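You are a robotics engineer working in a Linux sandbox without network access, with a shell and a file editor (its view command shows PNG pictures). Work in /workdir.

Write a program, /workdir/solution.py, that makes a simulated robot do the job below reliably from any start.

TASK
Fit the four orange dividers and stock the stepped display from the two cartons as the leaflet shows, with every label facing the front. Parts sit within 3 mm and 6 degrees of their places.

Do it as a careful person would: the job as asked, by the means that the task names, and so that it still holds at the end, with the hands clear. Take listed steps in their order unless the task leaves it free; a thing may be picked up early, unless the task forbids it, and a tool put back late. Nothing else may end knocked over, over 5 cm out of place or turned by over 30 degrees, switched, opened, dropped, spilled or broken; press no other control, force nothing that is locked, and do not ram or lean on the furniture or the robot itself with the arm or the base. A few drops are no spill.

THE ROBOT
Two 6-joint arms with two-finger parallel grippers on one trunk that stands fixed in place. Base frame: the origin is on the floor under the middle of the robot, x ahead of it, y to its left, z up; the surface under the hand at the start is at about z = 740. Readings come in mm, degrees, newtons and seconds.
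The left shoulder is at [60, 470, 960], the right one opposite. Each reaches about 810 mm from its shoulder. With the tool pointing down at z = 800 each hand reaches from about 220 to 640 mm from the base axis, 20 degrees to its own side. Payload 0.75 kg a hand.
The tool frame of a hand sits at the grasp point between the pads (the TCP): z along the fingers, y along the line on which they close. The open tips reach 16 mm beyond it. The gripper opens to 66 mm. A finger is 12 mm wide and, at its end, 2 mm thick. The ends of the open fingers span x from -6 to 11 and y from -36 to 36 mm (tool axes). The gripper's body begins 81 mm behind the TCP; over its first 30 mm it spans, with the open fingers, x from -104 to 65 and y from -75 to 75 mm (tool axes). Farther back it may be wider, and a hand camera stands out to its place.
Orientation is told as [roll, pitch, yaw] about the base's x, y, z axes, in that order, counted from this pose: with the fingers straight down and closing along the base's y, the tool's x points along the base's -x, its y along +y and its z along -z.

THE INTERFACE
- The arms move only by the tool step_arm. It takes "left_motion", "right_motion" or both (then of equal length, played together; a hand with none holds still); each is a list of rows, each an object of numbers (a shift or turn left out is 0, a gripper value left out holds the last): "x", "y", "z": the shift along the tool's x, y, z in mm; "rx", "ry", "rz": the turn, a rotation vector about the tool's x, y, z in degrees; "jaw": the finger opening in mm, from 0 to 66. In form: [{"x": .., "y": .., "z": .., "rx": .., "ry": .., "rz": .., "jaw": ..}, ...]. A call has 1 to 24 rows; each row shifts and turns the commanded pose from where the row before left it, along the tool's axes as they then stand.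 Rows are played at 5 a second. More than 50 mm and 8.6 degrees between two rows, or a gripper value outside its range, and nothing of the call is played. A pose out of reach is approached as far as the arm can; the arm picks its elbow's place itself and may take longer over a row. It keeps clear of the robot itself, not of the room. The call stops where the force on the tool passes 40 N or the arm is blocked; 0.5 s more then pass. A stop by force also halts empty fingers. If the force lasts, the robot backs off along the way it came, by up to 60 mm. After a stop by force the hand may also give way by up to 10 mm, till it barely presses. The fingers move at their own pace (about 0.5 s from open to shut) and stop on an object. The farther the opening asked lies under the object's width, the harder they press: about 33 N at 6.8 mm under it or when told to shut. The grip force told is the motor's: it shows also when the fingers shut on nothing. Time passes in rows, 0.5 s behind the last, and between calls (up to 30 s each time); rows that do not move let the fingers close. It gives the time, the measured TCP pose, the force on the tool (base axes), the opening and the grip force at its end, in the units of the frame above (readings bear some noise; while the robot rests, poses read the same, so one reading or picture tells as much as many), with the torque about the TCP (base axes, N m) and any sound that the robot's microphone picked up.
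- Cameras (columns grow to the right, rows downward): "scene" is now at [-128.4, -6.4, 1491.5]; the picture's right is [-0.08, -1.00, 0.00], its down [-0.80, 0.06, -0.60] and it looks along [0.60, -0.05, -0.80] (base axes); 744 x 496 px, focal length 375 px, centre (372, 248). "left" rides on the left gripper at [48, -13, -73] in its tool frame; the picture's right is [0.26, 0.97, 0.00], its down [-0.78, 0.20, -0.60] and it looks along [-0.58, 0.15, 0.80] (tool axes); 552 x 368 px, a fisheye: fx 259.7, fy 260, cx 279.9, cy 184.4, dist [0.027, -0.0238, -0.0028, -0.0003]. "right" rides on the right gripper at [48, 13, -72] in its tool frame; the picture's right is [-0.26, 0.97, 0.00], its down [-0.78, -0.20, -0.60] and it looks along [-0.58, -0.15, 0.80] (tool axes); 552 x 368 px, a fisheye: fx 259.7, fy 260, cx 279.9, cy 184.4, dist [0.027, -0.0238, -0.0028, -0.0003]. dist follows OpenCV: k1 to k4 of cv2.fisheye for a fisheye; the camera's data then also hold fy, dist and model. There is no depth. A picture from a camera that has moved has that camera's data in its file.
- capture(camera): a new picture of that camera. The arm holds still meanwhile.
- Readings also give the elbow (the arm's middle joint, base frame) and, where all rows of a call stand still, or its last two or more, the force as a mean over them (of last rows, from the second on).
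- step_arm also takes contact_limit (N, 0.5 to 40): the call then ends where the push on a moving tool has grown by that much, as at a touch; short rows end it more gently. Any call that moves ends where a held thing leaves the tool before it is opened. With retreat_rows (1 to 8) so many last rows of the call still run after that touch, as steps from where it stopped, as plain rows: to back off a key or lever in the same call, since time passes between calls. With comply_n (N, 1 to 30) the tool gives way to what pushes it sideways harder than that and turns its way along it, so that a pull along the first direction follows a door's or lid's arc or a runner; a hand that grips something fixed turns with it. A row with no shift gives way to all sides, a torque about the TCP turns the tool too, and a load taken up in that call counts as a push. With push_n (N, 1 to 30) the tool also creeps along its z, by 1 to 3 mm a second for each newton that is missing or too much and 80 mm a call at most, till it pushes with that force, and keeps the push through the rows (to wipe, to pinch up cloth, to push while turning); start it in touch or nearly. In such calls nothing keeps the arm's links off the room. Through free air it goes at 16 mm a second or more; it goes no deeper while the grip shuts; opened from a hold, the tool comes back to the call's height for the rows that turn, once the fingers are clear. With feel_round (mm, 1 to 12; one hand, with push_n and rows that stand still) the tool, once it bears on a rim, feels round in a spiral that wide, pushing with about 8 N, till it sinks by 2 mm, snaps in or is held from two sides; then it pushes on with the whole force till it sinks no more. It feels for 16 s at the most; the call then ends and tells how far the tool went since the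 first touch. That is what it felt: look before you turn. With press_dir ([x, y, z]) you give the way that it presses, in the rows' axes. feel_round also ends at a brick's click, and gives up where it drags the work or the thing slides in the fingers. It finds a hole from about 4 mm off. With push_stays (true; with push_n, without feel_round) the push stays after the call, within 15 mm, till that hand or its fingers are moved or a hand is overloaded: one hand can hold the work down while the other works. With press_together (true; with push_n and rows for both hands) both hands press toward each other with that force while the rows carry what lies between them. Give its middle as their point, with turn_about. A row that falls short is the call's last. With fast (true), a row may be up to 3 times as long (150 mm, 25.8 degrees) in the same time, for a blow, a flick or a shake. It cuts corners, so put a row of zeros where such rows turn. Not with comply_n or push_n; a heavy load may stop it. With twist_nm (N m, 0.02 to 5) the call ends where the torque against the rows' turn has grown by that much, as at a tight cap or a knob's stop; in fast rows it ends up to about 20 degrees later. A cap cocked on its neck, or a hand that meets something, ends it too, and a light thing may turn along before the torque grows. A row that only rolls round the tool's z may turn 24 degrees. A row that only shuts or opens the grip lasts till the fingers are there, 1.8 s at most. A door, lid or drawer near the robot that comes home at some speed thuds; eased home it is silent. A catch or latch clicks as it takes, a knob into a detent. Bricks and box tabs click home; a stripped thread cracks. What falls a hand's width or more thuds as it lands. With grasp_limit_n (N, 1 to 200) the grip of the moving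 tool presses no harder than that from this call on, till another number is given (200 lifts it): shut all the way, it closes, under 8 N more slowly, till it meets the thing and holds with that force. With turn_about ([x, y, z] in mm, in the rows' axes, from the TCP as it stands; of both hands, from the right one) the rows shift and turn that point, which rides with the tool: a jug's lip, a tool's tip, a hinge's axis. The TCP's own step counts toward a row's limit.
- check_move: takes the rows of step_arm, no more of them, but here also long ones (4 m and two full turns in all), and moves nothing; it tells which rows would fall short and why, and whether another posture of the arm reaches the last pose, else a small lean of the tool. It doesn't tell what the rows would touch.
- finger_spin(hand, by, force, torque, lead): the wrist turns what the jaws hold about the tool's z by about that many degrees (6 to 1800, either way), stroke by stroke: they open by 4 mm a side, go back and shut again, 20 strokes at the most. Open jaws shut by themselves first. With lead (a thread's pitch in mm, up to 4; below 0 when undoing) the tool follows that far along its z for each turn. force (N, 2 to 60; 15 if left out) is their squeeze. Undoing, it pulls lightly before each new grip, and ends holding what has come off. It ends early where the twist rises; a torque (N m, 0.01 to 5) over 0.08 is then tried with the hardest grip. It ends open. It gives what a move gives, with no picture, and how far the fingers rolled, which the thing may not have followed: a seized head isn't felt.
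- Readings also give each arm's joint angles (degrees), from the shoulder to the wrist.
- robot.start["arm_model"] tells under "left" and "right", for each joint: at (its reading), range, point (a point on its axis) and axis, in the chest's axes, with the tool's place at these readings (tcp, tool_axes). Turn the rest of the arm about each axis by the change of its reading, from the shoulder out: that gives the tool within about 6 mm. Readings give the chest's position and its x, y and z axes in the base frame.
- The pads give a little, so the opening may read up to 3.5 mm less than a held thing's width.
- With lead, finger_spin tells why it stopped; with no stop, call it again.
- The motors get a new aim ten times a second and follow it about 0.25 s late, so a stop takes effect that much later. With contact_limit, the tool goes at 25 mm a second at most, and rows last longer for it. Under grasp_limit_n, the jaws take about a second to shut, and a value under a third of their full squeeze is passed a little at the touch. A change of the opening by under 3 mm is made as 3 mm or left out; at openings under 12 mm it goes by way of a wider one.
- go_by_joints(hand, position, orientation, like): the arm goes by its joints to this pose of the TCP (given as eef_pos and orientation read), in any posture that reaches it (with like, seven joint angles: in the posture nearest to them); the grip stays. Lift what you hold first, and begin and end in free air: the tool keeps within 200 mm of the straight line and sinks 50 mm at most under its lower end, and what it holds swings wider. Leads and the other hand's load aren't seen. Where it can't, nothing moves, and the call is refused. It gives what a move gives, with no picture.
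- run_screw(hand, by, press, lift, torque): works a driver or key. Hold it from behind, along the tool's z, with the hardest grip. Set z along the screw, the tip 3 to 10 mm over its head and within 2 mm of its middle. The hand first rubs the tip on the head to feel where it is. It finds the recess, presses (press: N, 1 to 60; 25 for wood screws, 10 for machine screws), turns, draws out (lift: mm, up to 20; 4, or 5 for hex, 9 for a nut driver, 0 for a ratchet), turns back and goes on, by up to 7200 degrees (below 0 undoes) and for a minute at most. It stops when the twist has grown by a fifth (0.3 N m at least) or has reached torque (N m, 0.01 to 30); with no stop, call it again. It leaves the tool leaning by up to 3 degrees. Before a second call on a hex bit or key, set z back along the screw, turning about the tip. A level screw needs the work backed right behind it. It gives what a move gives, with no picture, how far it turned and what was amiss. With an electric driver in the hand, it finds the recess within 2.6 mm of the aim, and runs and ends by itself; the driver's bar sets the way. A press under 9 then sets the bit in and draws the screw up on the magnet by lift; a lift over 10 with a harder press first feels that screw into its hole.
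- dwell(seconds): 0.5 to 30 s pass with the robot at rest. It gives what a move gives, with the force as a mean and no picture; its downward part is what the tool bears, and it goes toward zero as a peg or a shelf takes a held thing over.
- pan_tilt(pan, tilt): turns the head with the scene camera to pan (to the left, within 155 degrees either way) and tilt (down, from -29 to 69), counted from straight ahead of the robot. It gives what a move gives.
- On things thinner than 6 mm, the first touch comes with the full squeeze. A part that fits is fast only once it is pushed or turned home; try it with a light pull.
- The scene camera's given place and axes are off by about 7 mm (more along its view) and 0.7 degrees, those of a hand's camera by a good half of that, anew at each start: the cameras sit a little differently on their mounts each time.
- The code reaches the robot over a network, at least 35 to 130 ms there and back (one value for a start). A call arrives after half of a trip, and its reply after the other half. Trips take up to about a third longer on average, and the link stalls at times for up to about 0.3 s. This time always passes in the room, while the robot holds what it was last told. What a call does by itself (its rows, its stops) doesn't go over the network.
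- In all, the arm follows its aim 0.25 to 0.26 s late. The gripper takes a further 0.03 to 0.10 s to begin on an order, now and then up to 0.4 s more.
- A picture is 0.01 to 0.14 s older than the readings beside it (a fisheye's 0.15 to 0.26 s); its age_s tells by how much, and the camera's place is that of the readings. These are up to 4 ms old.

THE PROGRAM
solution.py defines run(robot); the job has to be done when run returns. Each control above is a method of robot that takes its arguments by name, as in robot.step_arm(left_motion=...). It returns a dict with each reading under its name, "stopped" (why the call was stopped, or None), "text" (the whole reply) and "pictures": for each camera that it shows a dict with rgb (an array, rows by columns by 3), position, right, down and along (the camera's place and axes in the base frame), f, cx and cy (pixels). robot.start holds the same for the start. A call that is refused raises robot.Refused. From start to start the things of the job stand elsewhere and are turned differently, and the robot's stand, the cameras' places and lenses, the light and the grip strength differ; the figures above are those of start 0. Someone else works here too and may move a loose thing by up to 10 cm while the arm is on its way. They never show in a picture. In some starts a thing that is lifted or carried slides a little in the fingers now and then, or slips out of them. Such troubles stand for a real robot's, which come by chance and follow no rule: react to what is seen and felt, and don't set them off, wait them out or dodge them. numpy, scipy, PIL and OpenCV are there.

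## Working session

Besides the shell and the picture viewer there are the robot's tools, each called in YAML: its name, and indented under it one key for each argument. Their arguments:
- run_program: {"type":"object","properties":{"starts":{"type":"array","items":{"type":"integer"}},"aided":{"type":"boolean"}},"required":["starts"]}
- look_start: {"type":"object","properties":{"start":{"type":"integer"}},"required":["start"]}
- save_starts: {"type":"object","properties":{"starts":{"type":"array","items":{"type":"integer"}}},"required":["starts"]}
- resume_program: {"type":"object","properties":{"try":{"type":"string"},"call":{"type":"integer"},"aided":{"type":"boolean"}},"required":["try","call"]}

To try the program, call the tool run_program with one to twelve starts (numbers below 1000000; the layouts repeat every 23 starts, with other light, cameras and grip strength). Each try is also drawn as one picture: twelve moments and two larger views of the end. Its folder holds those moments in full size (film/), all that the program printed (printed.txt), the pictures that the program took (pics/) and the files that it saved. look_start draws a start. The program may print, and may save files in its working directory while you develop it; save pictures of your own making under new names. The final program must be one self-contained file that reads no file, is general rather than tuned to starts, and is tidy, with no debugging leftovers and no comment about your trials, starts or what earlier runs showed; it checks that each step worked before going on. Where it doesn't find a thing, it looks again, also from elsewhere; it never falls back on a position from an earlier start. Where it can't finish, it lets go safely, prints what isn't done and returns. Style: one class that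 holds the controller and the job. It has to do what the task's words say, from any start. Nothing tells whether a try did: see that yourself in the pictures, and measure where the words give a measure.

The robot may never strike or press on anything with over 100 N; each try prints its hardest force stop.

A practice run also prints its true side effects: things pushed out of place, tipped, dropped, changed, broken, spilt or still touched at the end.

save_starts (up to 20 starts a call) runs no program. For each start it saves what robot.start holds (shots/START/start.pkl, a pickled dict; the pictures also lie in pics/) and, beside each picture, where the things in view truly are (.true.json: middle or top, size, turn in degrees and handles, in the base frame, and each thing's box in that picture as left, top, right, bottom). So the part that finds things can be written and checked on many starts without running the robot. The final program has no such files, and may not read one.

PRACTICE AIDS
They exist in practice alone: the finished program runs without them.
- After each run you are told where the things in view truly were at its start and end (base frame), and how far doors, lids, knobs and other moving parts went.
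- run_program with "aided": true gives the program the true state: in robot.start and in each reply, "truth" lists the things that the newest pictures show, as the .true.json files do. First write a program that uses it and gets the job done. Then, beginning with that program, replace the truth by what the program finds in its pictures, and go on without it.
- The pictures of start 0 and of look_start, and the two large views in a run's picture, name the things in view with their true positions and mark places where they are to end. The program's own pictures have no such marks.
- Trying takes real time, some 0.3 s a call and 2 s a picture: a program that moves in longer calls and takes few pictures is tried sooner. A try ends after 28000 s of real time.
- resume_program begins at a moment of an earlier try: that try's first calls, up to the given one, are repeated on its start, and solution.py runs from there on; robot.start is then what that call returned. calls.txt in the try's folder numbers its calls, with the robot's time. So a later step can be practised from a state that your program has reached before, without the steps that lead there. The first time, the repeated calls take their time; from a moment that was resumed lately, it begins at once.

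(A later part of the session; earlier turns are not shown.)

run_program:
  starts: [2300,2301,2305,2306,2308,2309,2310,2313,2315,2317,2319,2322]

```text
start 2300: the program ran to its end; ended at 1638 s after 729 calls; force stops 0; side effects: none; picture: runs/057_start2300/film.png
truly, at the start (base frame, mm): shelf divider middle [398.0, 34.0, 772.0], turned -83.0 degrees; shelf divider middle [404.0, -16.0, 772.0], turned -83.0 degrees; shelf divider middle [410.0, -65.0, 772.0], turned -83.0 degrees; shelf divider middle [416.0, -115.0, 772.0], turned -83.0 degrees; baby talc bottle middle [623.0, 451.0, 828.0], turned -29.0 degrees; baby talc bottle middle [664.0, 366.0, 828.0], turned -114.0 degrees; body spray can middle [630.0, -338.0, 808.0], turned -21.0 degrees; body spray can middle [644.0, -427.0, 808.0], turned -126.0 degrees; blue gel bottle middle [560.0, -440.0, 812.0], turned -11.0 degrees; mint toothpaste box middle [561.0, 371.0, 761.0], turned -60.0 degrees; mint toothpaste box middle [494.0, 338.0, 761.0], turned -69.0 degrees; cotton swab tub middle [546.0, -351.0, 787.0], turned -146.0 degrees; cotton swab tub middle [476.0, -452.0, 787.0], turned -41.0 degrees; school glue bottle middle [462.0, -363.0, 798.0], turned -136.0 degrees; divider rest middle [407.0, -40.0, 752.0], turned -83.0 degrees; shallow carton middle [553.0, -395.0, 757.0], turned -81.0 degrees
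truly, at the end (base frame, mm): shelf divider middle [561.0, 32.0, 776.0], turned -90.0 degrees; shelf divider middle [649.0, 32.0, 810.0], turned -90.0 degrees; shelf divider middle [649.0, -127.0, 810.0], turned -90.0 degrees; shelf divider middle [561.0, -127.0, 776.0], turned -90.0 degrees; baby talc bottle middle [648.0, 80.0, 870.0], turned -91.0 degrees; baby talc bottle middle [649.0, 168.0, 870.0], turned -90.0 degrees; body spray can middle [649.0, -11.0, 850.0], turned -89.0 degrees; body spray can middle [649.0, -85.0, 850.0], turned -89.0 degrees; blue gel bottle middle [649.0, -172.0, 854.0], turned -91.0 degrees; mint toothpaste box middle [561.0, 125.0, 769.0], turned -90.0 degrees; mint toothpaste box middle [562.0, 124.0, 802.0], turned -90.0 degrees; cotton swab tub middle [562.0, -85.0, 795.0], turned -90.0 degrees; cotton swab tub middle [562.0, -10.0, 795.0], turned -93.0 degrees; school glue bottle middle [560.0, -172.0, 806.0], turned -90.0 degrees; shallow carton middle [553.0, -395.0, 757.0], turned -81.0 degrees; shallow carton middle [570.0, 376.0, 757.0], turned -64.0 degrees

start 2301: the program ran to its end; ended at 1466 s after 664 calls; force stops 0; side effects: none; picture: runs/057_start2301/film.png
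truly, at the start (base frame, mm): shelf divider middle [421.0, 128.0, 772.0], turned -82.0 degrees; shelf divider middle [428.0, 78.0, 772.0], turned -82.0 degrees; shelf divider middle [435.0, 29.0, 772.0], turned -82.0 degrees; shelf divider middle [442.0, -21.0, 772.0], turned -82.0 degrees; baby talc bottle middle [596.0, 422.0, 828.0], turned -63.0 degrees; baby talc bottle middle [582.0, 328.0, 828.0], turned -148.0 degrees; body spray can middle [769.0, -332.0, 808.0], turned -21.0 degrees; body spray can middle [783.0, -421.0, 808.0], turned -126.0 degrees; blue gel bottle middle [699.0, -435.0, 812.0], turned -11.0 degrees; mint toothpaste box middle [500.0, 390.0, 761.0], turned -94.0 degrees; mint toothpaste box middle [426.0, 400.0, 761.0], turned -103.0 degrees; cotton swab tub middle [685.0, -346.0, 787.0], turned -146.0 degrees; cotton swab tub middle [615.0, -448.0, 787.0], turned -41.0 degrees; school glue bottle middle [601.0, -360.0, 798.0], turned -136.0 degrees; divider rest middle [431.0, 53.0, 752.0], turned -82.0 degrees; shallow carton middle [510.0, 389.0, 757.0], turned -98.0 degrees
truly, at the end (base frame, mm): shelf divider middle [561.0, 32.0, 776.0], turned -90.0 degrees; shelf divider middle [649.0, 32.0, 810.0], turned -90.0 degrees; shelf divider middle [649.0, -127.0, 810.0], turned -90.0 degrees; shelf divider middle [561.0, -128.0, 776.0], turned -90.0 degrees; baby talc bottle middle [651.0, 79.0, 870.0], turned -90.0 degrees; baby talc bottle middle [649.0, 168.0, 870.0], turned -90.0 degrees; body spray can middle [648.0, -9.0, 850.0], turned -88.0 degrees; body spray can middle [649.0, -85.0, 850.0], turned -89.0 degrees; blue gel bottle middle [649.0, -172.0, 854.0], turned -91.0 degrees; mint toothpaste box middle [561.0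, 124.0, 769.0], turned -91.0 degrees; mint toothpaste box middle [562.0, 124.0, 802.0], turned -90.0 degrees; cotton swab tub middle [560.0, -85.0, 795.0], turned -91.0 degrees; cotton swab tub middle [562.0, -10.0, 795.0], turned -90.0 degrees; school glue bottle middle [561.0, -172.0, 806.0], turned -90.0 degrees; shallow carton middle [510.0, 389.0, 757.0], turned -98.0 degrees

start 2305: the program ran to its end; ended at 1414 s after 634 calls; force stops 0; side effects: none; picture: runs/057_start2305/film.png
truly, at the start (base frame, mm): shelf divider middle [438.0, 14.0, 772.0], turned -110.0 degrees; shelf divider middle [421.0, -33.0, 772.0], turned -110.0 degrees; shelf divider middle [404.0, -80.0, 772.0], turned -110.0 degrees; shelf divider middle [387.0, -127.0, 772.0], turned -110.0 degrees; baby talc bottle middle [636.0, 440.0, 828.0], turned -34.0 degrees; baby talc bottle middle [669.0, 351.0, 828.0], turned -119.0 degrees; body spray can middle [704.0, -293.0, 808.0], turned -4.0 degrees; body spray can middle [743.0, -374.0, 808.0], turned -109.0 degrees; blue gel bottle middle [667.0, -412.0, 812.0], turned 6.0 degrees; mint toothpaste box middle [568.0, 366.0, 761.0], turned -65.0 degrees; mint toothpaste box middle [497.0, 340.0, 761.0], turned -74.0 degrees; cotton swab tub middle [627.0, -331.0, 787.0], turned -129.0 degrees; cotton swab tub middle [591.0, -449.0, 787.0], turned -24.0 degrees; school glue bottle middle [551.0, -368.0, 798.0], turned -119.0 degrees; divider rest middle [413.0, -56.0, 752.0], turned -110.0 degrees
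truly, at the end (base frame, mm): shelf divider middle [561.0, 32.0, 776.0], turned -90.0 degrees; shelf divider middle [561.0, -127.0, 776.0], turned -90.0 degrees; shelf divider middle [649.0, -127.0, 810.0], turned -90.0 degrees; shelf divider middle [649.0, 32.0, 810.0], turned -90.0 degrees; baby talc bottle middle [649.0, 80.0, 870.0], turned -90.0 degrees; baby talc bottle middle [649.0, 167.0, 870.0], turned -90.0 degrees; body spray can middle [648.0, -9.0, 850.0], turned -89.0 degrees; body spray can middle [648.0, -84.0, 850.0], turned -91.0 degrees; blue gel bottle middle [649.0, -171.0, 854.0], turned -91.0 degrees; mint toothpaste box middle [561.0, 124.0, 769.0], turned -90.0 degrees; mint toothpaste box middle [561.0, 125.0, 802.0], turned -90.0 degrees; cotton swab tub middle [561.0, -84.0, 795.0], turned -90.0 degrees; cotton swab tub middle [562.0, -10.0, 795.0], turned -90.0 degrees; school glue bottle middle [560.0, -172.0, 806.0], turned -89.0 degrees; shallow carton middle [577.0, 369.0, 757.0], turned -69.0 degrees

start 2306: the program ran to its end; ended at 1550 s after 655 calls; force stops 0; side effects: none; picture: runs/057_start2306/film.png
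truly, at the start (base frame, mm): shelf divider middle [426.0, 75.0, 772.0], turned -108.0 degrees; shelf divider middle [410.0, 27.0, 772.0], turned -108.0 degrees; shelf divider middle [395.0, -20.0, 772.0], turned -108.0 degrees; shelf divider middle [380.0, -68.0, 772.0], turned -108.0 degrees; baby talc bottle middle [678.0, 466.0, 828.0], turned -44.0 degrees; baby talc bottle middle [696.0, 373.0, 828.0], turned -129.0 degrees; body spray can middle [750.0, -392.0, 808.0], turned -54.0 degrees; body spray can middle [713.0, -473.0, 808.0], turned -159.0 degrees; blue gel bottle middle [635.0, -438.0, 812.0], turned -44.0 degrees; mint toothpaste box middle [598.0, 405.0, 761.0], turned -75.0 degrees; mint toothpaste box middle [524.0, 390.0, 761.0], turned -84.0 degrees; cotton swab tub middle [673.0, -356.0, 787.0], turned -179.0 degrees; cotton swab tub middle [558.0, -403.0, 787.0], turned -74.0 degrees; school glue bottle middle [595.0, -321.0, 798.0], turned -169.0 degrees; divider rest middle [403.0, 3.0, 752.0], turned -108.0 degrees
truly, at the end (base frame, mm): shelf divider middle [562.0, 32.0, 776.0], turned -90.0 degrees; shelf divider middle [561.0, -127.0, 776.0], turned -90.0 degrees; shelf divider middle [649.0, -127.0, 810.0], turned -90.0 degrees; shelf divider middle [650.0, 31.0, 810.0], turned -90.0 degrees; baby talc bottle middle [649.0, 79.0, 870.0], turned -90.0 degrees; baby talc bottle middle [649.0, 167.0, 870.0], turned -89.0 degrees; body spray can middle [650.0, -86.0, 850.0], turned -90.0 degrees; body spray can middle [649.0, -10.0, 850.0], turned -88.0 degrees; blue gel bottle middle [650.0, -172.0, 854.0], turned -91.0 degrees; mint toothpaste box middle [561.0, 125.0, 769.0], turned -90.0 degrees; mint toothpaste box middle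 [562.0, 124.0, 802.0], turned -90.0 degrees; cotton swab tub middle [561.0, -9.0, 795.0], turned -90.0 degrees; cotton swab tub middle [561.0, -85.0, 795.0], turned -90.0 degrees; school glue bottle middle [561.0, -171.0, 806.0], turned -90.0 degrees; shallow carton middle [596.0, 405.0, 757.0], turned -79.0 degrees
Looking again: the left arm stopped in row 5 (left hand): the held thing left the tool.
Looking again: the left hand has lost its load.

start 2308: the program ran to its end; ended at 1466 s after 670 calls; force stops 0; side effects: none; picture: runs/057_start2308/film.png
truly, at the start (base frame, mm): shelf divider middle [428.0, -3.0, 772.0], turned -108.0 degrees; shelf divider middle [413.0, -50.0, 772.0], turned -108.0 degrees; shelf divider middle [397.0, -98.0, 772.0], turned -108.0 degrees; shelf divider middle [381.0, -145.0, 772.0], turned -108.0 degrees; baby talc bottle middle [687.0, 454.0, 828.0], turned -44.0 degrees; baby talc bottle middle [704.0, 361.0, 828.0], turned -129.0 degrees; body spray can middle [712.0, -392.0, 808.0], turned -50.0 degrees; body spray can middle [682.0, -476.0, 808.0], turned -155.0 degrees; blue gel bottle middle [602.0, -448.0, 812.0], turned -40.0 degrees; mint toothpaste box middle [607.0, 393.0, 761.0], turned -75.0 degrees; mint toothpaste box middle [533.0, 379.0, 761.0], turned -84.0 degrees; cotton swab tub middle [632.0, -363.0, 787.0], turned -175.0 degrees; cotton swab tub middle [522.0, -419.0, 787.0], turned -70.0 degrees; school glue bottle middle [552.0, -335.0, 798.0], turned -165.0 degrees; divider rest middle [405.0, -74.0, 752.0], turned -108.0 degrees
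truly, at the end (base frame, mm): shelf divider middle [561.0, 32.0, 776.0], turned -90.0 degrees; shelf divider middle [649.0, -127.0, 810.0], turned -90.0 degrees; shelf divider middle [649.0, 32.0, 810.0], turned -90.0 degrees; shelf divider middle [561.0, -127.0, 776.0], turned -90.0 degrees; baby talc bottle middle [649.0, 79.0, 870.0], turned -90.0 degrees; baby talc bottle middle [649.0, 169.0, 870.0], turned -90.0 degrees; body spray can middle [649.0, -86.0, 850.0], turned -88.0 degrees; body spray can middle [650.0, -11.0, 850.0], turned -88.0 degrees; blue gel bottle middle [650.0, -172.0, 854.0], turned -91.0 degrees; mint toothpaste box middle [561.0, 122.0, 769.0], turned -90.0 degrees; mint toothpaste box middle [561.0, 124.0, 802.0], turned -90.0 degrees; cotton swab tub middle [562.0, -9.0, 795.0], turned -90.0 degrees; cotton swab tub middle [560.0, -86.0, 795.0], turned -90.0 degrees; school glue bottle middle [561.0, -172.0, 806.0], turned -90.0 degrees

start 2309: the program ran to its end; ended at 3374 s after 1238 calls; force stops 0; side effects: none; picture: runs/057_start2309/film.png
truly, at the start (base frame, mm): shelf divider middle [450.0, 46.0, 772.0], turned -96.0 degrees; shelf divider middle [445.0, -4.0, 772.0], turned -96.0 degrees; shelf divider middle [439.0, -54.0, 772.0], turned -96.0 degrees; shelf divider middle [434.0, -104.0, 772.0], turned -96.0 degrees; baby talc bottle middle [784.0, 429.0, 828.0], turned -57.0 degrees; baby talc bottle middle [780.0, 335.0, 828.0], turned -142.0 degrees; body spray can middle [617.0, -372.0, 808.0], turned -46.0 degrees; body spray can middle [593.0, -459.0, 808.0], turned -151.0 degrees; blue gel bottle middle [511.0, -436.0, 812.0], turned -36.0 degrees; mint toothpaste box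 middle [692.0, 388.0, 761.0], turned -88.0 degrees; mint toothpaste box middle [617.0, 390.0, 761.0], turned -97.0 degrees; cotton swab tub middle [535.0, -349.0, 787.0], turned -171.0 degrees; cotton swab tub middle [429.0, -413.0, 787.0], turned -66.0 degrees; school glue bottle middle [454.0, -326.0, 798.0], turned -161.0 degrees; divider rest middle [442.0, -29.0, 752.0], turned -96.0 degrees; shallow carton middle [523.0, -393.0, 757.0], turned -106.0 degrees
truly, at the end (base frame, mm): shelf divider middle [561.0, 32.0, 776.0], turned -90.0 degrees; shelf divider middle [648.0, -127.0, 810.0], turned -90.0 degrees; shelf divider middle [649.0, 32.0, 810.0], turned -90.0 degrees; shelf divider middle [561.0, -127.0, 776.0], turned -90.0 degrees; baby talc bottle middle [650.0, 80.0, 870.0], turned -91.0 degrees; baby talc bottle middle [649.0, 168.0, 870.0], turned -90.0 degrees; body spray can middle [648.0, -86.0, 850.0], turned -90.0 degrees; body spray can middle [649.0, -10.0, 850.0], turned -89.0 degrees; blue gel bottle middle [650.0, -171.0, 854.0], turned -90.0 degrees; mint toothpaste box middle [542.0, 127.0, 769.0], turned -90.0 degrees; mint toothpaste box middle [581.0, 124.0, 772.0], turned -89.0 degrees; cotton swab tub middle [560.0, -10.0, 795.0], turned -90.0 degrees; cotton swab tub middle [560.0, -85.0, 795.0], turned -90.0 degrees; school glue bottle middle [560.0, -171.0, 806.0], turned -90.0 degrees; shallow carton middle [523.0, -392.0, 757.0], turned -106.0 degrees
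Looking again: the left arm stopped in row 9 (left hand): the held thing left the tool.
Looking again: the toothpaste cannot be brought to its place.
Looking again: the toothpaste cannot be brought to its place.
Looking again: the toothpaste cannot be brought to its place.
Looking again: the toothpaste cannot be brought to its place.
Looking again: the toothpaste cannot be brought to its place.
Looking again: the toothpaste cannot be brought to its place.
Looking again: the toothpaste cannot be brought to its place.
Looking again: the toothpaste cannot be brought to its place.
Looking again: the toothpaste cannot be brought to its place.
Looking again: the toothpaste is not where it was.
Looking again: the toothpaste is not where it was.
Looking again: the toothpaste is not where it was.
Looking again: the toothpaste is not where it was.
Looking again: the toothpaste is not where it was.
Looking again: the toothpaste is not where it was.
Looking again: the toothpaste is not where it was.
Looking again: the toothpaste is not where it was.
Looking again: the toothpaste is not where it was.
Looking again: the toothpaste is not where it was.
Not done: the toothpaste at [ 48.5 123.3] in the display.
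Not done: the toothpaste at [ 48.5 123.3] in the display.

start 2310: the program ran to its end; ended at 1622 s after 705 calls; force stops 0; side effects: none; picture: runs/057_start2310/film.png
truly, at the start (base frame, mm): shelf divider middle [450.0, 79.0, 772.0], turned -102.0 degrees; shelf divider middle [440.0, 31.0, 772.0], turned -102.0 degrees; shelf divider middle [429.0, -18.0, 772.0], turned -102.0 degrees; shelf divider middle [419.0, -67.0, 772.0], turned -102.0 degrees; baby talc bottle middle [652.0, 420.0, 828.0], turned -80.0 degrees; baby talc bottle middle [613.0, 334.0, 828.0], turned -165.0 degrees; body spray can middle [571.0, -310.0, 808.0], turned -31.0 degrees; body spray can middle [569.0, -400.0, 808.0], turned -136.0 degrees; blue gel bottle middle [484.0, -398.0, 812.0], turned -21.0 degrees; mint toothpaste box middle [552.0, 417.0, 761.0], turned -111.0 degrees; mint toothpaste box middle [484.0, 448.0, 761.0], turned -120.0 degrees; cotton swab tub middle [486.0, -308.0, 787.0], turned -156.0 degrees; cotton swab tub middle [399.0, -396.0, 787.0], turned -51.0 degrees; school glue bottle middle [401.0, -306.0, 798.0], turned -146.0 degrees; divider rest middle [435.0, 6.0, 752.0], turned -102.0 degrees; shallow carton middle [485.0, -353.0, 757.0], turned -91.0 degrees
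truly, at the end (base frame, mm): shelf divider middle [561.0, 32.0, 776.0], turned -90.0 degrees; shelf divider middle [649.0, -127.0, 810.0], turned -90.0 degrees; shelf divider middle [561.0, -127.0, 776.0], turned -90.0 degrees; shelf divider middle [649.0, 32.0, 810.0], turned -90.0 degrees; baby talc bottle middle [650.0, 168.0, 870.0], turned -90.0 degrees; baby talc bottle middle [650.0, 79.0, 870.0], turned -90.0 degrees; body spray can middle [650.0, -10.0, 850.0], turned -88.0 degrees; body spray can middle [649.0, -84.0, 850.0], turned -89.0 degrees; blue gel bottle middle [650.0, -171.0, 854.0], turned -91.0 degrees; mint toothpaste box middle [561.0, 123.0, 769.0], turned -90.0 degrees; mint toothpaste box middle [561.0, 124.0, 802.0], turned -90.0 degrees; cotton swab tub middle [561.0, -11.0, 795.0], turned -90.0 degrees; cotton swab tub middle [561.0, -84.0, 795.0], turned -90.0 degrees; school glue bottle middle [561.0, -171.0, 806.0], turned -89.0 degrees; shallow carton middle [485.0, -353.0, 757.0], turned -91.0 degrees; shallow carton middle [561.0, 413.0, 757.0], turned -115.0 degrees
Looking again: the toothpaste cannot be brought to its place.

start 2313: the program ran to its end; ended at 1542 s after 707 calls; force stops 0; side effects: none; picture: runs/057_start2313/film.png
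truly, at the start (base frame, mm): shelf divider middle [412.0, 162.0, 772.0], turned -89.0 degrees; shelf divider middle [413.0, 112.0, 772.0], turned -89.0 degrees; shelf divider middle [414.0, 62.0, 772.0], turned -89.0 degrees; shelf divider middle [414.0, 12.0, 772.0], turned -89.0 degrees; baby talc bottle middle [732.0, 397.0, 828.0], turned -82.0 degrees; baby talc bottle middle [688.0, 313.0, 828.0], turned -167.0 degrees; body spray can middle [693.0, -329.0, 808.0], turned -25.0 degrees; body spray can middle [700.0, -419.0, 808.0], turned -130.0 degrees; blue gel bottle middle [615.0, -425.0, 812.0], turned -15.0 degrees; mint toothpaste box middle [631.0, 398.0, 761.0], turned -113.0 degrees; mint toothpaste box middle [564.0, 432.0, 761.0], turned -122.0 degrees; cotton swab tub middle [608.0, -336.0, 787.0], turned -150.0 degrees; cotton swab tub middle [531.0, -432.0, 787.0], turned -45.0 degrees; school glue bottle middle [524.0, -342.0, 798.0], turned -140.0 degrees; divider rest middle [413.0, 87.0, 752.0], turned -89.0 degrees
truly, at the end (base frame, mm): shelf divider middle [561.0, 32.0, 776.0], turned -90.0 degrees; shelf divider middle [649.0, 32.0, 810.0], turned -90.0 degrees; shelf divider middle [649.0, -127.0, 810.0], turned -90.0 degrees; shelf divider middle [561.0, -127.0, 776.0], turned -90.0 degrees; baby talc bottle middle [649.0, 79.0, 870.0], turned -90.0 degrees; baby talc bottle middle [649.0, 168.0, 870.0], turned -90.0 degrees; body spray can middle [650.0, -84.0, 850.0], turned -89.0 degrees; body spray can middle [648.0, -10.0, 850.0], turned -89.0 degrees; blue gel bottle middle [649.0, -172.0, 854.0], turned -90.0 degrees; mint toothpaste box middle [561.0, 123.0, 769.0], turned -91.0 degrees; mint toothpaste box middle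 [561.0, 124.0, 802.0], turned -90.0 degrees; cotton swab tub middle [562.0, -84.0, 795.0], turned -90.0 degrees; cotton swab tub middle [560.0, -11.0, 795.0], turned -90.0 degrees; school glue bottle middle [561.0, -172.0, 806.0], turned -90.0 degrees

start 2315: the program ran to its end; ended at 1541 s after 687 calls; force stops 0; side effects: none; picture: runs/057_start2315/film.png
truly, at the start (base frame, mm): shelf divider middle [441.0, 52.0, 772.0], turned -109.0 degrees; shelf divider middle [424.0, 5.0, 772.0], turned -109.0 degrees; shelf divider middle [408.0, -43.0, 772.0], turned -109.0 degrees; shelf divider middle [391.0, -90.0, 772.0], turned -109.0 degrees; baby talc bottle middle [761.0, 427.0, 828.0], turned -64.0 degrees; baby talc bottle middle [747.0, 333.0, 828.0], turned -149.0 degrees; body spray can middle [657.0, -344.0, 808.0], turned -49.0 degrees; body spray can middle [627.0, -429.0, 808.0], turned -154.0 degrees; blue gel bottle middle [547.0, -401.0, 812.0], turned -39.0 degrees; mint toothpaste box middle [666.0, 395.0, 761.0], turned -95.0 degrees; mint toothpaste box middle [592.0, 406.0, 761.0], turned -104.0 degrees; cotton swab tub middle [577.0, -316.0, 787.0], turned -174.0 degrees; cotton swab tub middle [466.0, -372.0, 787.0], turned -69.0 degrees; school glue bottle middle [496.0, -288.0, 798.0], turned -164.0 degrees; divider rest middle [416.0, -19.0, 752.0], turned -109.0 degrees; shallow carton middle [562.0, -358.0, 757.0], turned -109.0 degrees
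truly, at the end (base frame, mm): shelf divider middle [561.0, 32.0, 776.0], turned -90.0 degrees; shelf divider middle [561.0, -127.0, 776.0], turned -90.0 degrees; shelf divider middle [649.0, -127.0, 810.0], turned -90.0 degrees; shelf divider middle [649.0, 32.0, 810.0], turned -90.0 degrees; baby talc bottle middle [648.0, 78.0, 870.0], turned -90.0 degrees; baby talc bottle middle [649.0, 168.0, 870.0], turned -90.0 degrees; body spray can middle [650.0, -85.0, 850.0], turned -90.0 degrees; body spray can middle [650.0, -10.0, 850.0], turned -89.0 degrees; blue gel bottle middle [648.0, -171.0, 854.0], turned -89.0 degrees; mint toothpaste box middle [561.0, 123.0, 769.0], turned -90.0 degrees; mint toothpaste box middle [561.0, 124.0, 802.0], turned -90.0 degrees; cotton swab tub middle [562.0, -10.0, 795.0], turned -90.0 degrees; cotton swab tub middle [560.0, -85.0, 795.0], turned -90.0 degrees; school glue bottle middle [562.0, -172.0, 806.0], turned -90.0 degrees

start 2317: the program ran to its end; ended at 1418 s after 627 calls; force stops 0; side effects: none; picture: runs/057_start2317/film.png
truly, at the start (base frame, mm): shelf divider middle [400.0, 110.0, 772.0], turned -80.0 degrees; shelf divider middle [408.0, 60.0, 772.0], turned -80.0 degrees; shelf divider middle [417.0, 11.0, 772.0], turned -80.0 degrees; shelf divider middle [426.0, -38.0, 772.0], turned -80.0 degrees; baby talc bottle middle [594.0, 423.0, 828.0], turned -42.0 degrees; baby talc bottle middle [614.0, 331.0, 828.0], turned -127.0 degrees; body spray can middle [681.0, -302.0, 808.0], turned -17.0 degrees; body spray can middle [702.0, -390.0, 808.0], turned -122.0 degrees; blue gel bottle middle [619.0, -410.0, 812.0], turned -7.0 degrees; mint toothpaste box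 middle [516.0, 360.0, 761.0], turned -73.0 degrees; mint toothpaste box middle [442.0, 343.0, 761.0], turned -82.0 degrees; cotton swab tub middle [598.0, -322.0, 787.0], turned -142.0 degrees; cotton swab tub middle [536.0, -430.0, 787.0], turned -37.0 degrees; school glue bottle middle [515.0, -342.0, 798.0], turned -132.0 degrees; divider rest middle [413.0, 36.0, 752.0], turned -80.0 degrees; shallow carton middle [525.0, 362.0, 757.0], turned -77.0 degrees
truly, at the end (base frame, mm): shelf divider middle [561.0, 32.0, 776.0], turned -90.0 degrees; shelf divider middle [649.0, -127.0, 810.0], turned -90.0 degrees; shelf divider middle [649.0, 31.0, 810.0], turned -90.0 degrees; shelf divider middle [561.0, -127.0, 776.0], turned -90.0 degrees; baby talc bottle middle [650.0, 80.0, 870.0], turned -90.0 degrees; baby talc bottle middle [648.0, 169.0, 870.0], turned -90.0 degrees; body spray can middle [650.0, -85.0, 850.0], turned -91.0 degrees; body spray can middle [649.0, -10.0, 850.0], turned -88.0 degrees; blue gel bottle middle [649.0, -172.0, 854.0], turned -92.0 degrees; mint toothpaste box middle [561.0, 125.0, 769.0], turned -90.0 degrees; mint toothpaste box middle [561.0, 124.0, 802.0], turned -90.0 degrees; cotton swab tub middle [562.0, -85.0, 795.0], turned -90.0 degrees; cotton swab tub middle [561.0, -11.0, 795.0], turned -90.0 degrees; school glue bottle middle [560.0, -172.0, 806.0], turned -89.0 degrees; shallow carton middle [525.0, 362.0, 757.0], turned -77.0 degrees

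start 2319: the program ran to its end; ended at 1548 s after 679 calls; force stops 0; side effects: none; picture: runs/057_start2319/film.png
truly, at the start (base frame, mm): shelf divider middle [391.0, 61.0, 772.0], turned -88.0 degrees; shelf divider middle [393.0, 11.0, 772.0], turned -88.0 degrees; shelf divider middle [394.0, -39.0, 772.0], turned -88.0 degrees; shelf divider middle [396.0, -89.0, 772.0], turned -88.0 degrees; baby talc bottle middle [725.0, 381.0, 828.0], turned -69.0 degrees; baby talc bottle middle [703.0, 289.0, 828.0], turned -154.0 degrees; body spray can middle [676.0, -371.0, 808.0], turned -49.0 degrees; body spray can middle [647.0, -457.0, 808.0], turned -154.0 degrees; blue gel bottle middle [567.0, -429.0, 812.0], turned -39.0 degrees; mint toothpaste box middle [627.0, 359.0, 761.0], turned -100.0 degrees; mint toothpaste box middle [554.0, 377.0, 761.0], turned -109.0 degrees; cotton swab tub middle [595.0, -344.0, 787.0], turned -174.0 degrees; cotton swab tub middle [486.0, -402.0, 787.0], turned -69.0 degrees; school glue bottle middle [515.0, -317.0, 798.0], turned -164.0 degrees; divider rest middle [393.0, -14.0, 752.0], turned -88.0 degrees
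truly, at the end (base frame, mm): shelf divider middle [561.0, 32.0, 776.0], turned -90.0 degrees; shelf divider middle [649.0, -127.0, 810.0], turned -90.0 degrees; shelf divider middle [649.0, 32.0, 810.0], turned -90.0 degrees; shelf divider middle [561.0, -127.0, 776.0], turned -90.0 degrees; baby talc bottle middle [649.0, 79.0, 870.0], turned -91.0 degrees; baby talc bottle middle [649.0, 167.0, 870.0], turned -90.0 degrees; body spray can middle [649.0, -85.0, 850.0], turned -90.0 degrees; body spray can middle [649.0, -10.0, 850.0], turned -89.0 degrees; blue gel bottle middle [649.0, -172.0, 854.0], turned -91.0 degrees; mint toothpaste box middle [562.0, 123.0, 769.0], turned -90.0 degrees; mint toothpaste box middle [560.0, 124.0, 802.0], turned -90.0 degrees; cotton swab tub middle [561.0, -11.0, 795.0], turned -88.0 degrees; cotton swab tub middle [561.0, -85.0, 795.0], turned -90.0 degrees; school glue bottle middle [560.0, -172.0, 806.0], turned -90.0 degrees; shallow carton middle [581.0, -387.0, 757.0], turned -109.0 degrees

start 2322: the program ran to its end; ended at 1943 s after 848 calls; force stops 0; side effects: none; picture: runs/057_start2322/film.png
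truly, at the start (base frame, mm): shelf divider middle [433.0, 136.0, 772.0], turned -90.0 degrees; shelf divider middle [433.0, 86.0, 772.0], turned -90.0 degrees; shelf divider middle [434.0, 36.0, 772.0], turned -90.0 degrees; shelf divider middle [434.0, -14.0, 772.0], turned -90.0 degrees; baby talc bottle middle [767.0, 436.0, 828.0], turned -60.0 degrees; baby talc bottle middle [758.0, 342.0, 828.0], turned -145.0 degrees; body spray can middle [641.0, -370.0, 808.0], turned -49.0 degrees; body spray can middle [611.0, -455.0, 808.0], turned -154.0 degrees; blue gel bottle middle [531.0, -427.0, 812.0], turned -39.0 degrees; mint toothpaste box middle [673.0, 400.0, 761.0], turned -91.0 degrees; mint toothpaste box middle [599.0, 406.0, 761.0], turned -100.0 degrees; cotton swab tub middle [561.0, -342.0, 787.0], turned -174.0 degrees; cotton swab tub middle [451.0, -398.0, 787.0], turned -69.0 degrees; school glue bottle middle [481.0, -313.0, 798.0], turned -164.0 degrees; divider rest middle [434.0, 61.0, 752.0], turned -90.0 degrees; shallow carton middle [546.0, -384.0, 757.0], turned -109.0 degrees
truly, at the end (base frame, mm): shelf divider middle [561.0, 32.0, 776.0], turned -90.0 degrees; shelf divider middle [649.0, 32.0, 810.0], turned -90.0 degrees; shelf divider middle [649.0, -127.0, 810.0], turned -90.0 degrees; shelf divider middle [561.0, -127.0, 776.0], turned -90.0 degrees; baby talc bottle middle [650.0, 79.0, 870.0], turned -93.0 degrees; baby talc bottle middle [648.0, 168.0, 870.0], turned -92.0 degrees; body spray can middle [649.0, -84.0, 850.0], turned -89.0 degrees; body spray can middle [648.0, -10.0, 850.0], turned -90.0 degrees; blue gel bottle middle [650.0, -172.0, 854.0], turned -91.0 degrees; mint toothpaste box middle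 [561.0, 122.0, 769.0], turned -90.0 degrees; mint toothpaste box middle [561.0, 125.0, 802.0], turned -90.0 degrees; cotton swab tub middle [560.0, -9.0, 795.0], turned -90.0 degrees; cotton swab tub middle [560.0, -85.0, 795.0], turned -90.0 degrees; school glue bottle middle [562.0, -172.0, 806.0], turned -90.0 degrees; shallow carton middle [546.0, -384.0, 757.0], turned -109.0 degrees
Looking again: the right arm does not reach so far.
```

```bash
cd /workdir; cmp solution.py w/bak56/solution.py && echo "solution.py is the file of run 057"; ls runs/057_start2309 runs/057_start2309/pics | grep -v json | tr '\n' ' ' | cut -c1-2600; echo; cat runs/057_start2306/printed.txt runs/057_start2322/printed.txt
```

```text
solution.py is the file of run 057
runs/057_start2309: calls.txt film film.png pics printed.txt solution.py  runs/057_start2309/pics: 000_left.png 000_right.png 000_scene.png 008_scene.png 009_scene.png 013_left.png 015_left.png 017_left.png 020_left.png 022_left.png 025_left.png 027_left.png 030_left.png 032_left.png 037_left.png 041_left.png 048_right.png 050_right.png 052_right.png 055_right.png 057_right.png 060_right.png 062_right.png 065_right.png 067_right.png 071_right.png 075_right.png 079_scene.png 081_left.png 084_left.png 086_left.png 090_right.png 092_right.png 095_right.png 098_right.png 1000_left.png 1002_left.png 1006_scene.png 1008_left.png 1010_left.png 1012_left.png 1015_right.png 1017_right.png 1019_right.png 1022_left.png 1025_left.png 1027_left.png 1031_scene.png 1033_left.png 1035_left.png 1037_left.png 103_left.png 1040_right.png 1042_right.png 1044_right.png 1047_left.png 1051_left.png 1054_left.png 1057_scene.png 1059_left.png 1061_left.png 1063_left.png 1066_right.png 1068_right.png 1070_right.png 1073_left.png 1076_left.png 1079_left.png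 1082_scene.png 1084_left.png 1086_left.png 1088_left.png 108_left.png 1091_right.png 1093_right.png 1095_right.png 1098_left.png 1101_left.png 1106_left.png 1110_scene.png 1112_left.png 1114_left.png 1116_left.png 1119_right.png 1121_right.png 1123_right.png 1126_right.png 1129_right.png 112_left.png 1133_right.png 1138_right.png 1145_right.png 114_left.png 1151_right.png 1157_right.png 1162_right.png 1165_right.png 1168_right.png 1174_right.png 1179_right.png 1186_right.png 1192_right.png 1196_right.png 1200_right.png 1203_right.png 1208_right.png 1211_right.png 1215_right.png 121_left.png 1220_right.png 1225_right.png 1229_right.png 1231_right.png 1235_right.png 1239_right.png 1246_right.png 1252_right.png 1256_right.png 1260_left.png 1265_right.png 1269_left.png 1272_right.png 1275_right.png 1277_right.png 127_left.png 1280_left.png 1283_right.png 1286_left.png 1289_left.png 1293_right.png 1295_right.png 133_right.png 137_right.png 142_right.png 145_right.png 147_right.png 152_right.png 157_right.png 160_right.png 164_left.png 169_left.png 172_left.png 174_left.png 181_left.png 186_left.png 190_left.png 195_right.png 199_right.png 203_right.png 205_right.png 211_right.png 217_right.png 221_right.png 226_right.png 230_right.png 234_right.png 238_right.png 243_right.png 249_right.png 253_right.png 258_right.png 262_right.png 267_right.png 275_right.png 280_right.png 286_right.png 289_right.png 293_right.png 299_right.png 305_right.png 310_right.png 313_right.png 317_right.png 322_right.png 327_right.png 330_right.png 334_right

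Looking again: the left arm stopped in row 5 (left hand): the held thing left the tool.
Looking again: the left hand has lost its load.
Looking again: the right arm does not reach so far.
```

View /workdir/runs/057_start2309/film.png

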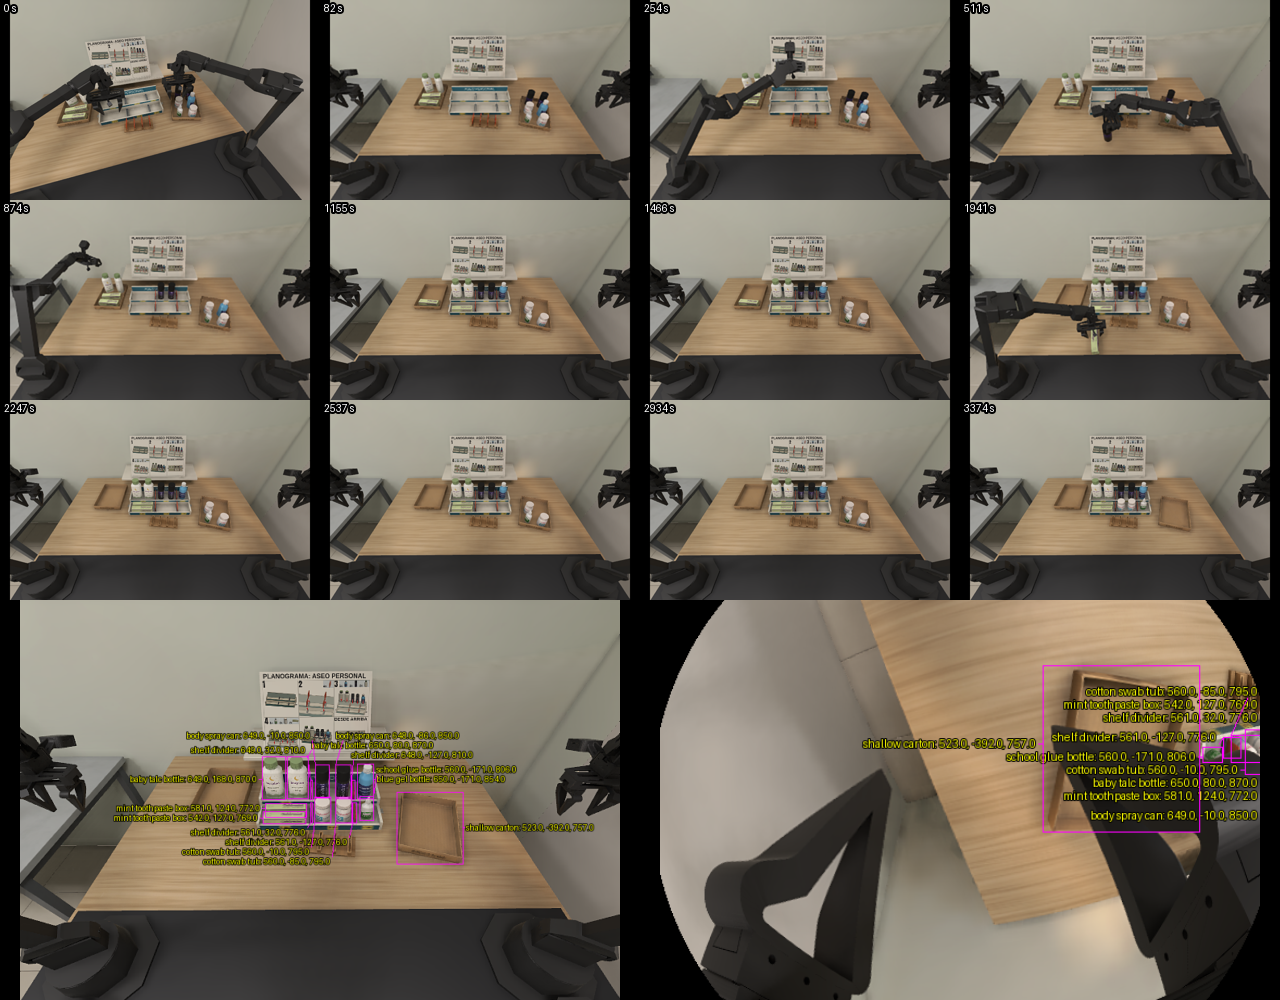

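```bash
cd /workdir && cmp solution.py w/bak56/solution.py && echo same && wc -l solution.py && python3 -m py_compile solution.py && echo compiles; grep -nE "open\(|np\.load|pickle|imwrite|imread|truth|DEV" solution.py; ls; ls -d */*2309* 2>/dev/null
```

```text
same
2145 solution.py
compiles
__pycache__
pics
runs
shots
solution.py
start0
w
runs/057_start2309
```

```bash
cd /workdir && find . -maxdepth 3 -path '*2309*' | head -20
```

```text
./runs/057_start2309
./runs/057_start2309/film
./runs/057_start2309/calls.txt
./runs/057_start2309/solution.py
./runs/057_start2309/printed.txt
./runs/057_start2309/pics
./runs/057_start2309/film.png
```

View /workdir/runs/057_start2309/film.png

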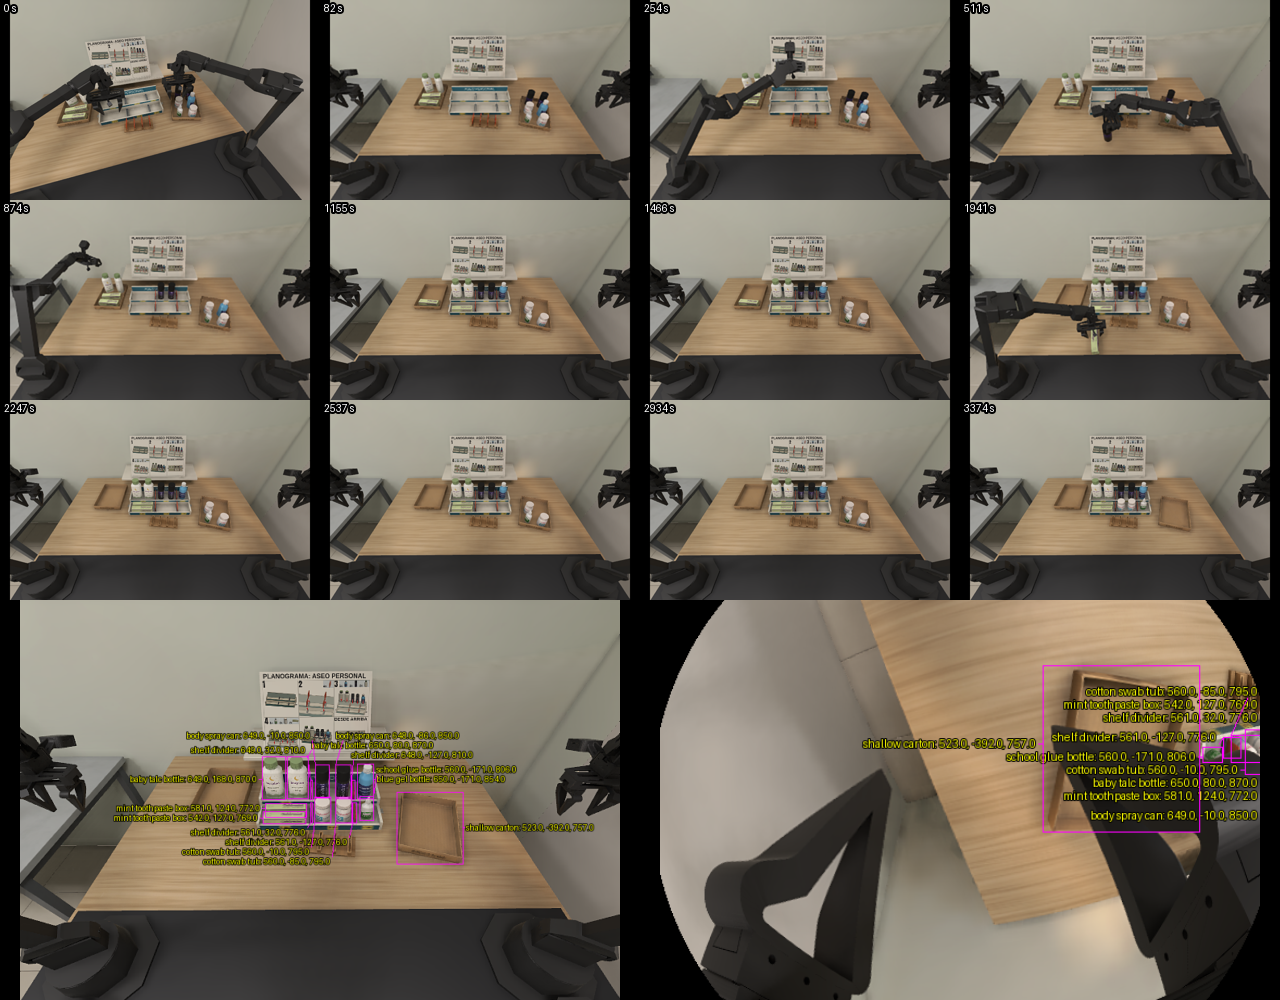

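```bash
cd /workdir && for d in runs/057_start*; do echo "== $d"; cmp $d/solution.py solution.py; cut -c1-200 $d/printed.txt | uniq -c | head -30; done
```

```text
== runs/057_start2300
== runs/057_start2301
== runs/057_start2305
== runs/057_start2306
      1 Looking again: the left arm stopped in row 5 (left hand): the held thing left the tool.
      1 Looking again: the left hand has lost its load.
== runs/057_start2308
== runs/057_start2309
      1 Looking again: the left arm stopped in row 9 (left hand): the held thing left the tool.
      9 Looking again: the toothpaste cannot be brought to its place.
     10 Looking again: the toothpaste is not where it was.
      2 Not done: the toothpaste at [ 48.5 123.3] in the display.
== runs/057_start2310
      1 Looking again: the toothpaste cannot be brought to its place.
== runs/057_start2313
== runs/057_start2315
== runs/057_start2317
== runs/057_start2319
== runs/057_start2322
      1 Looking again: the right arm does not reach so far.
```

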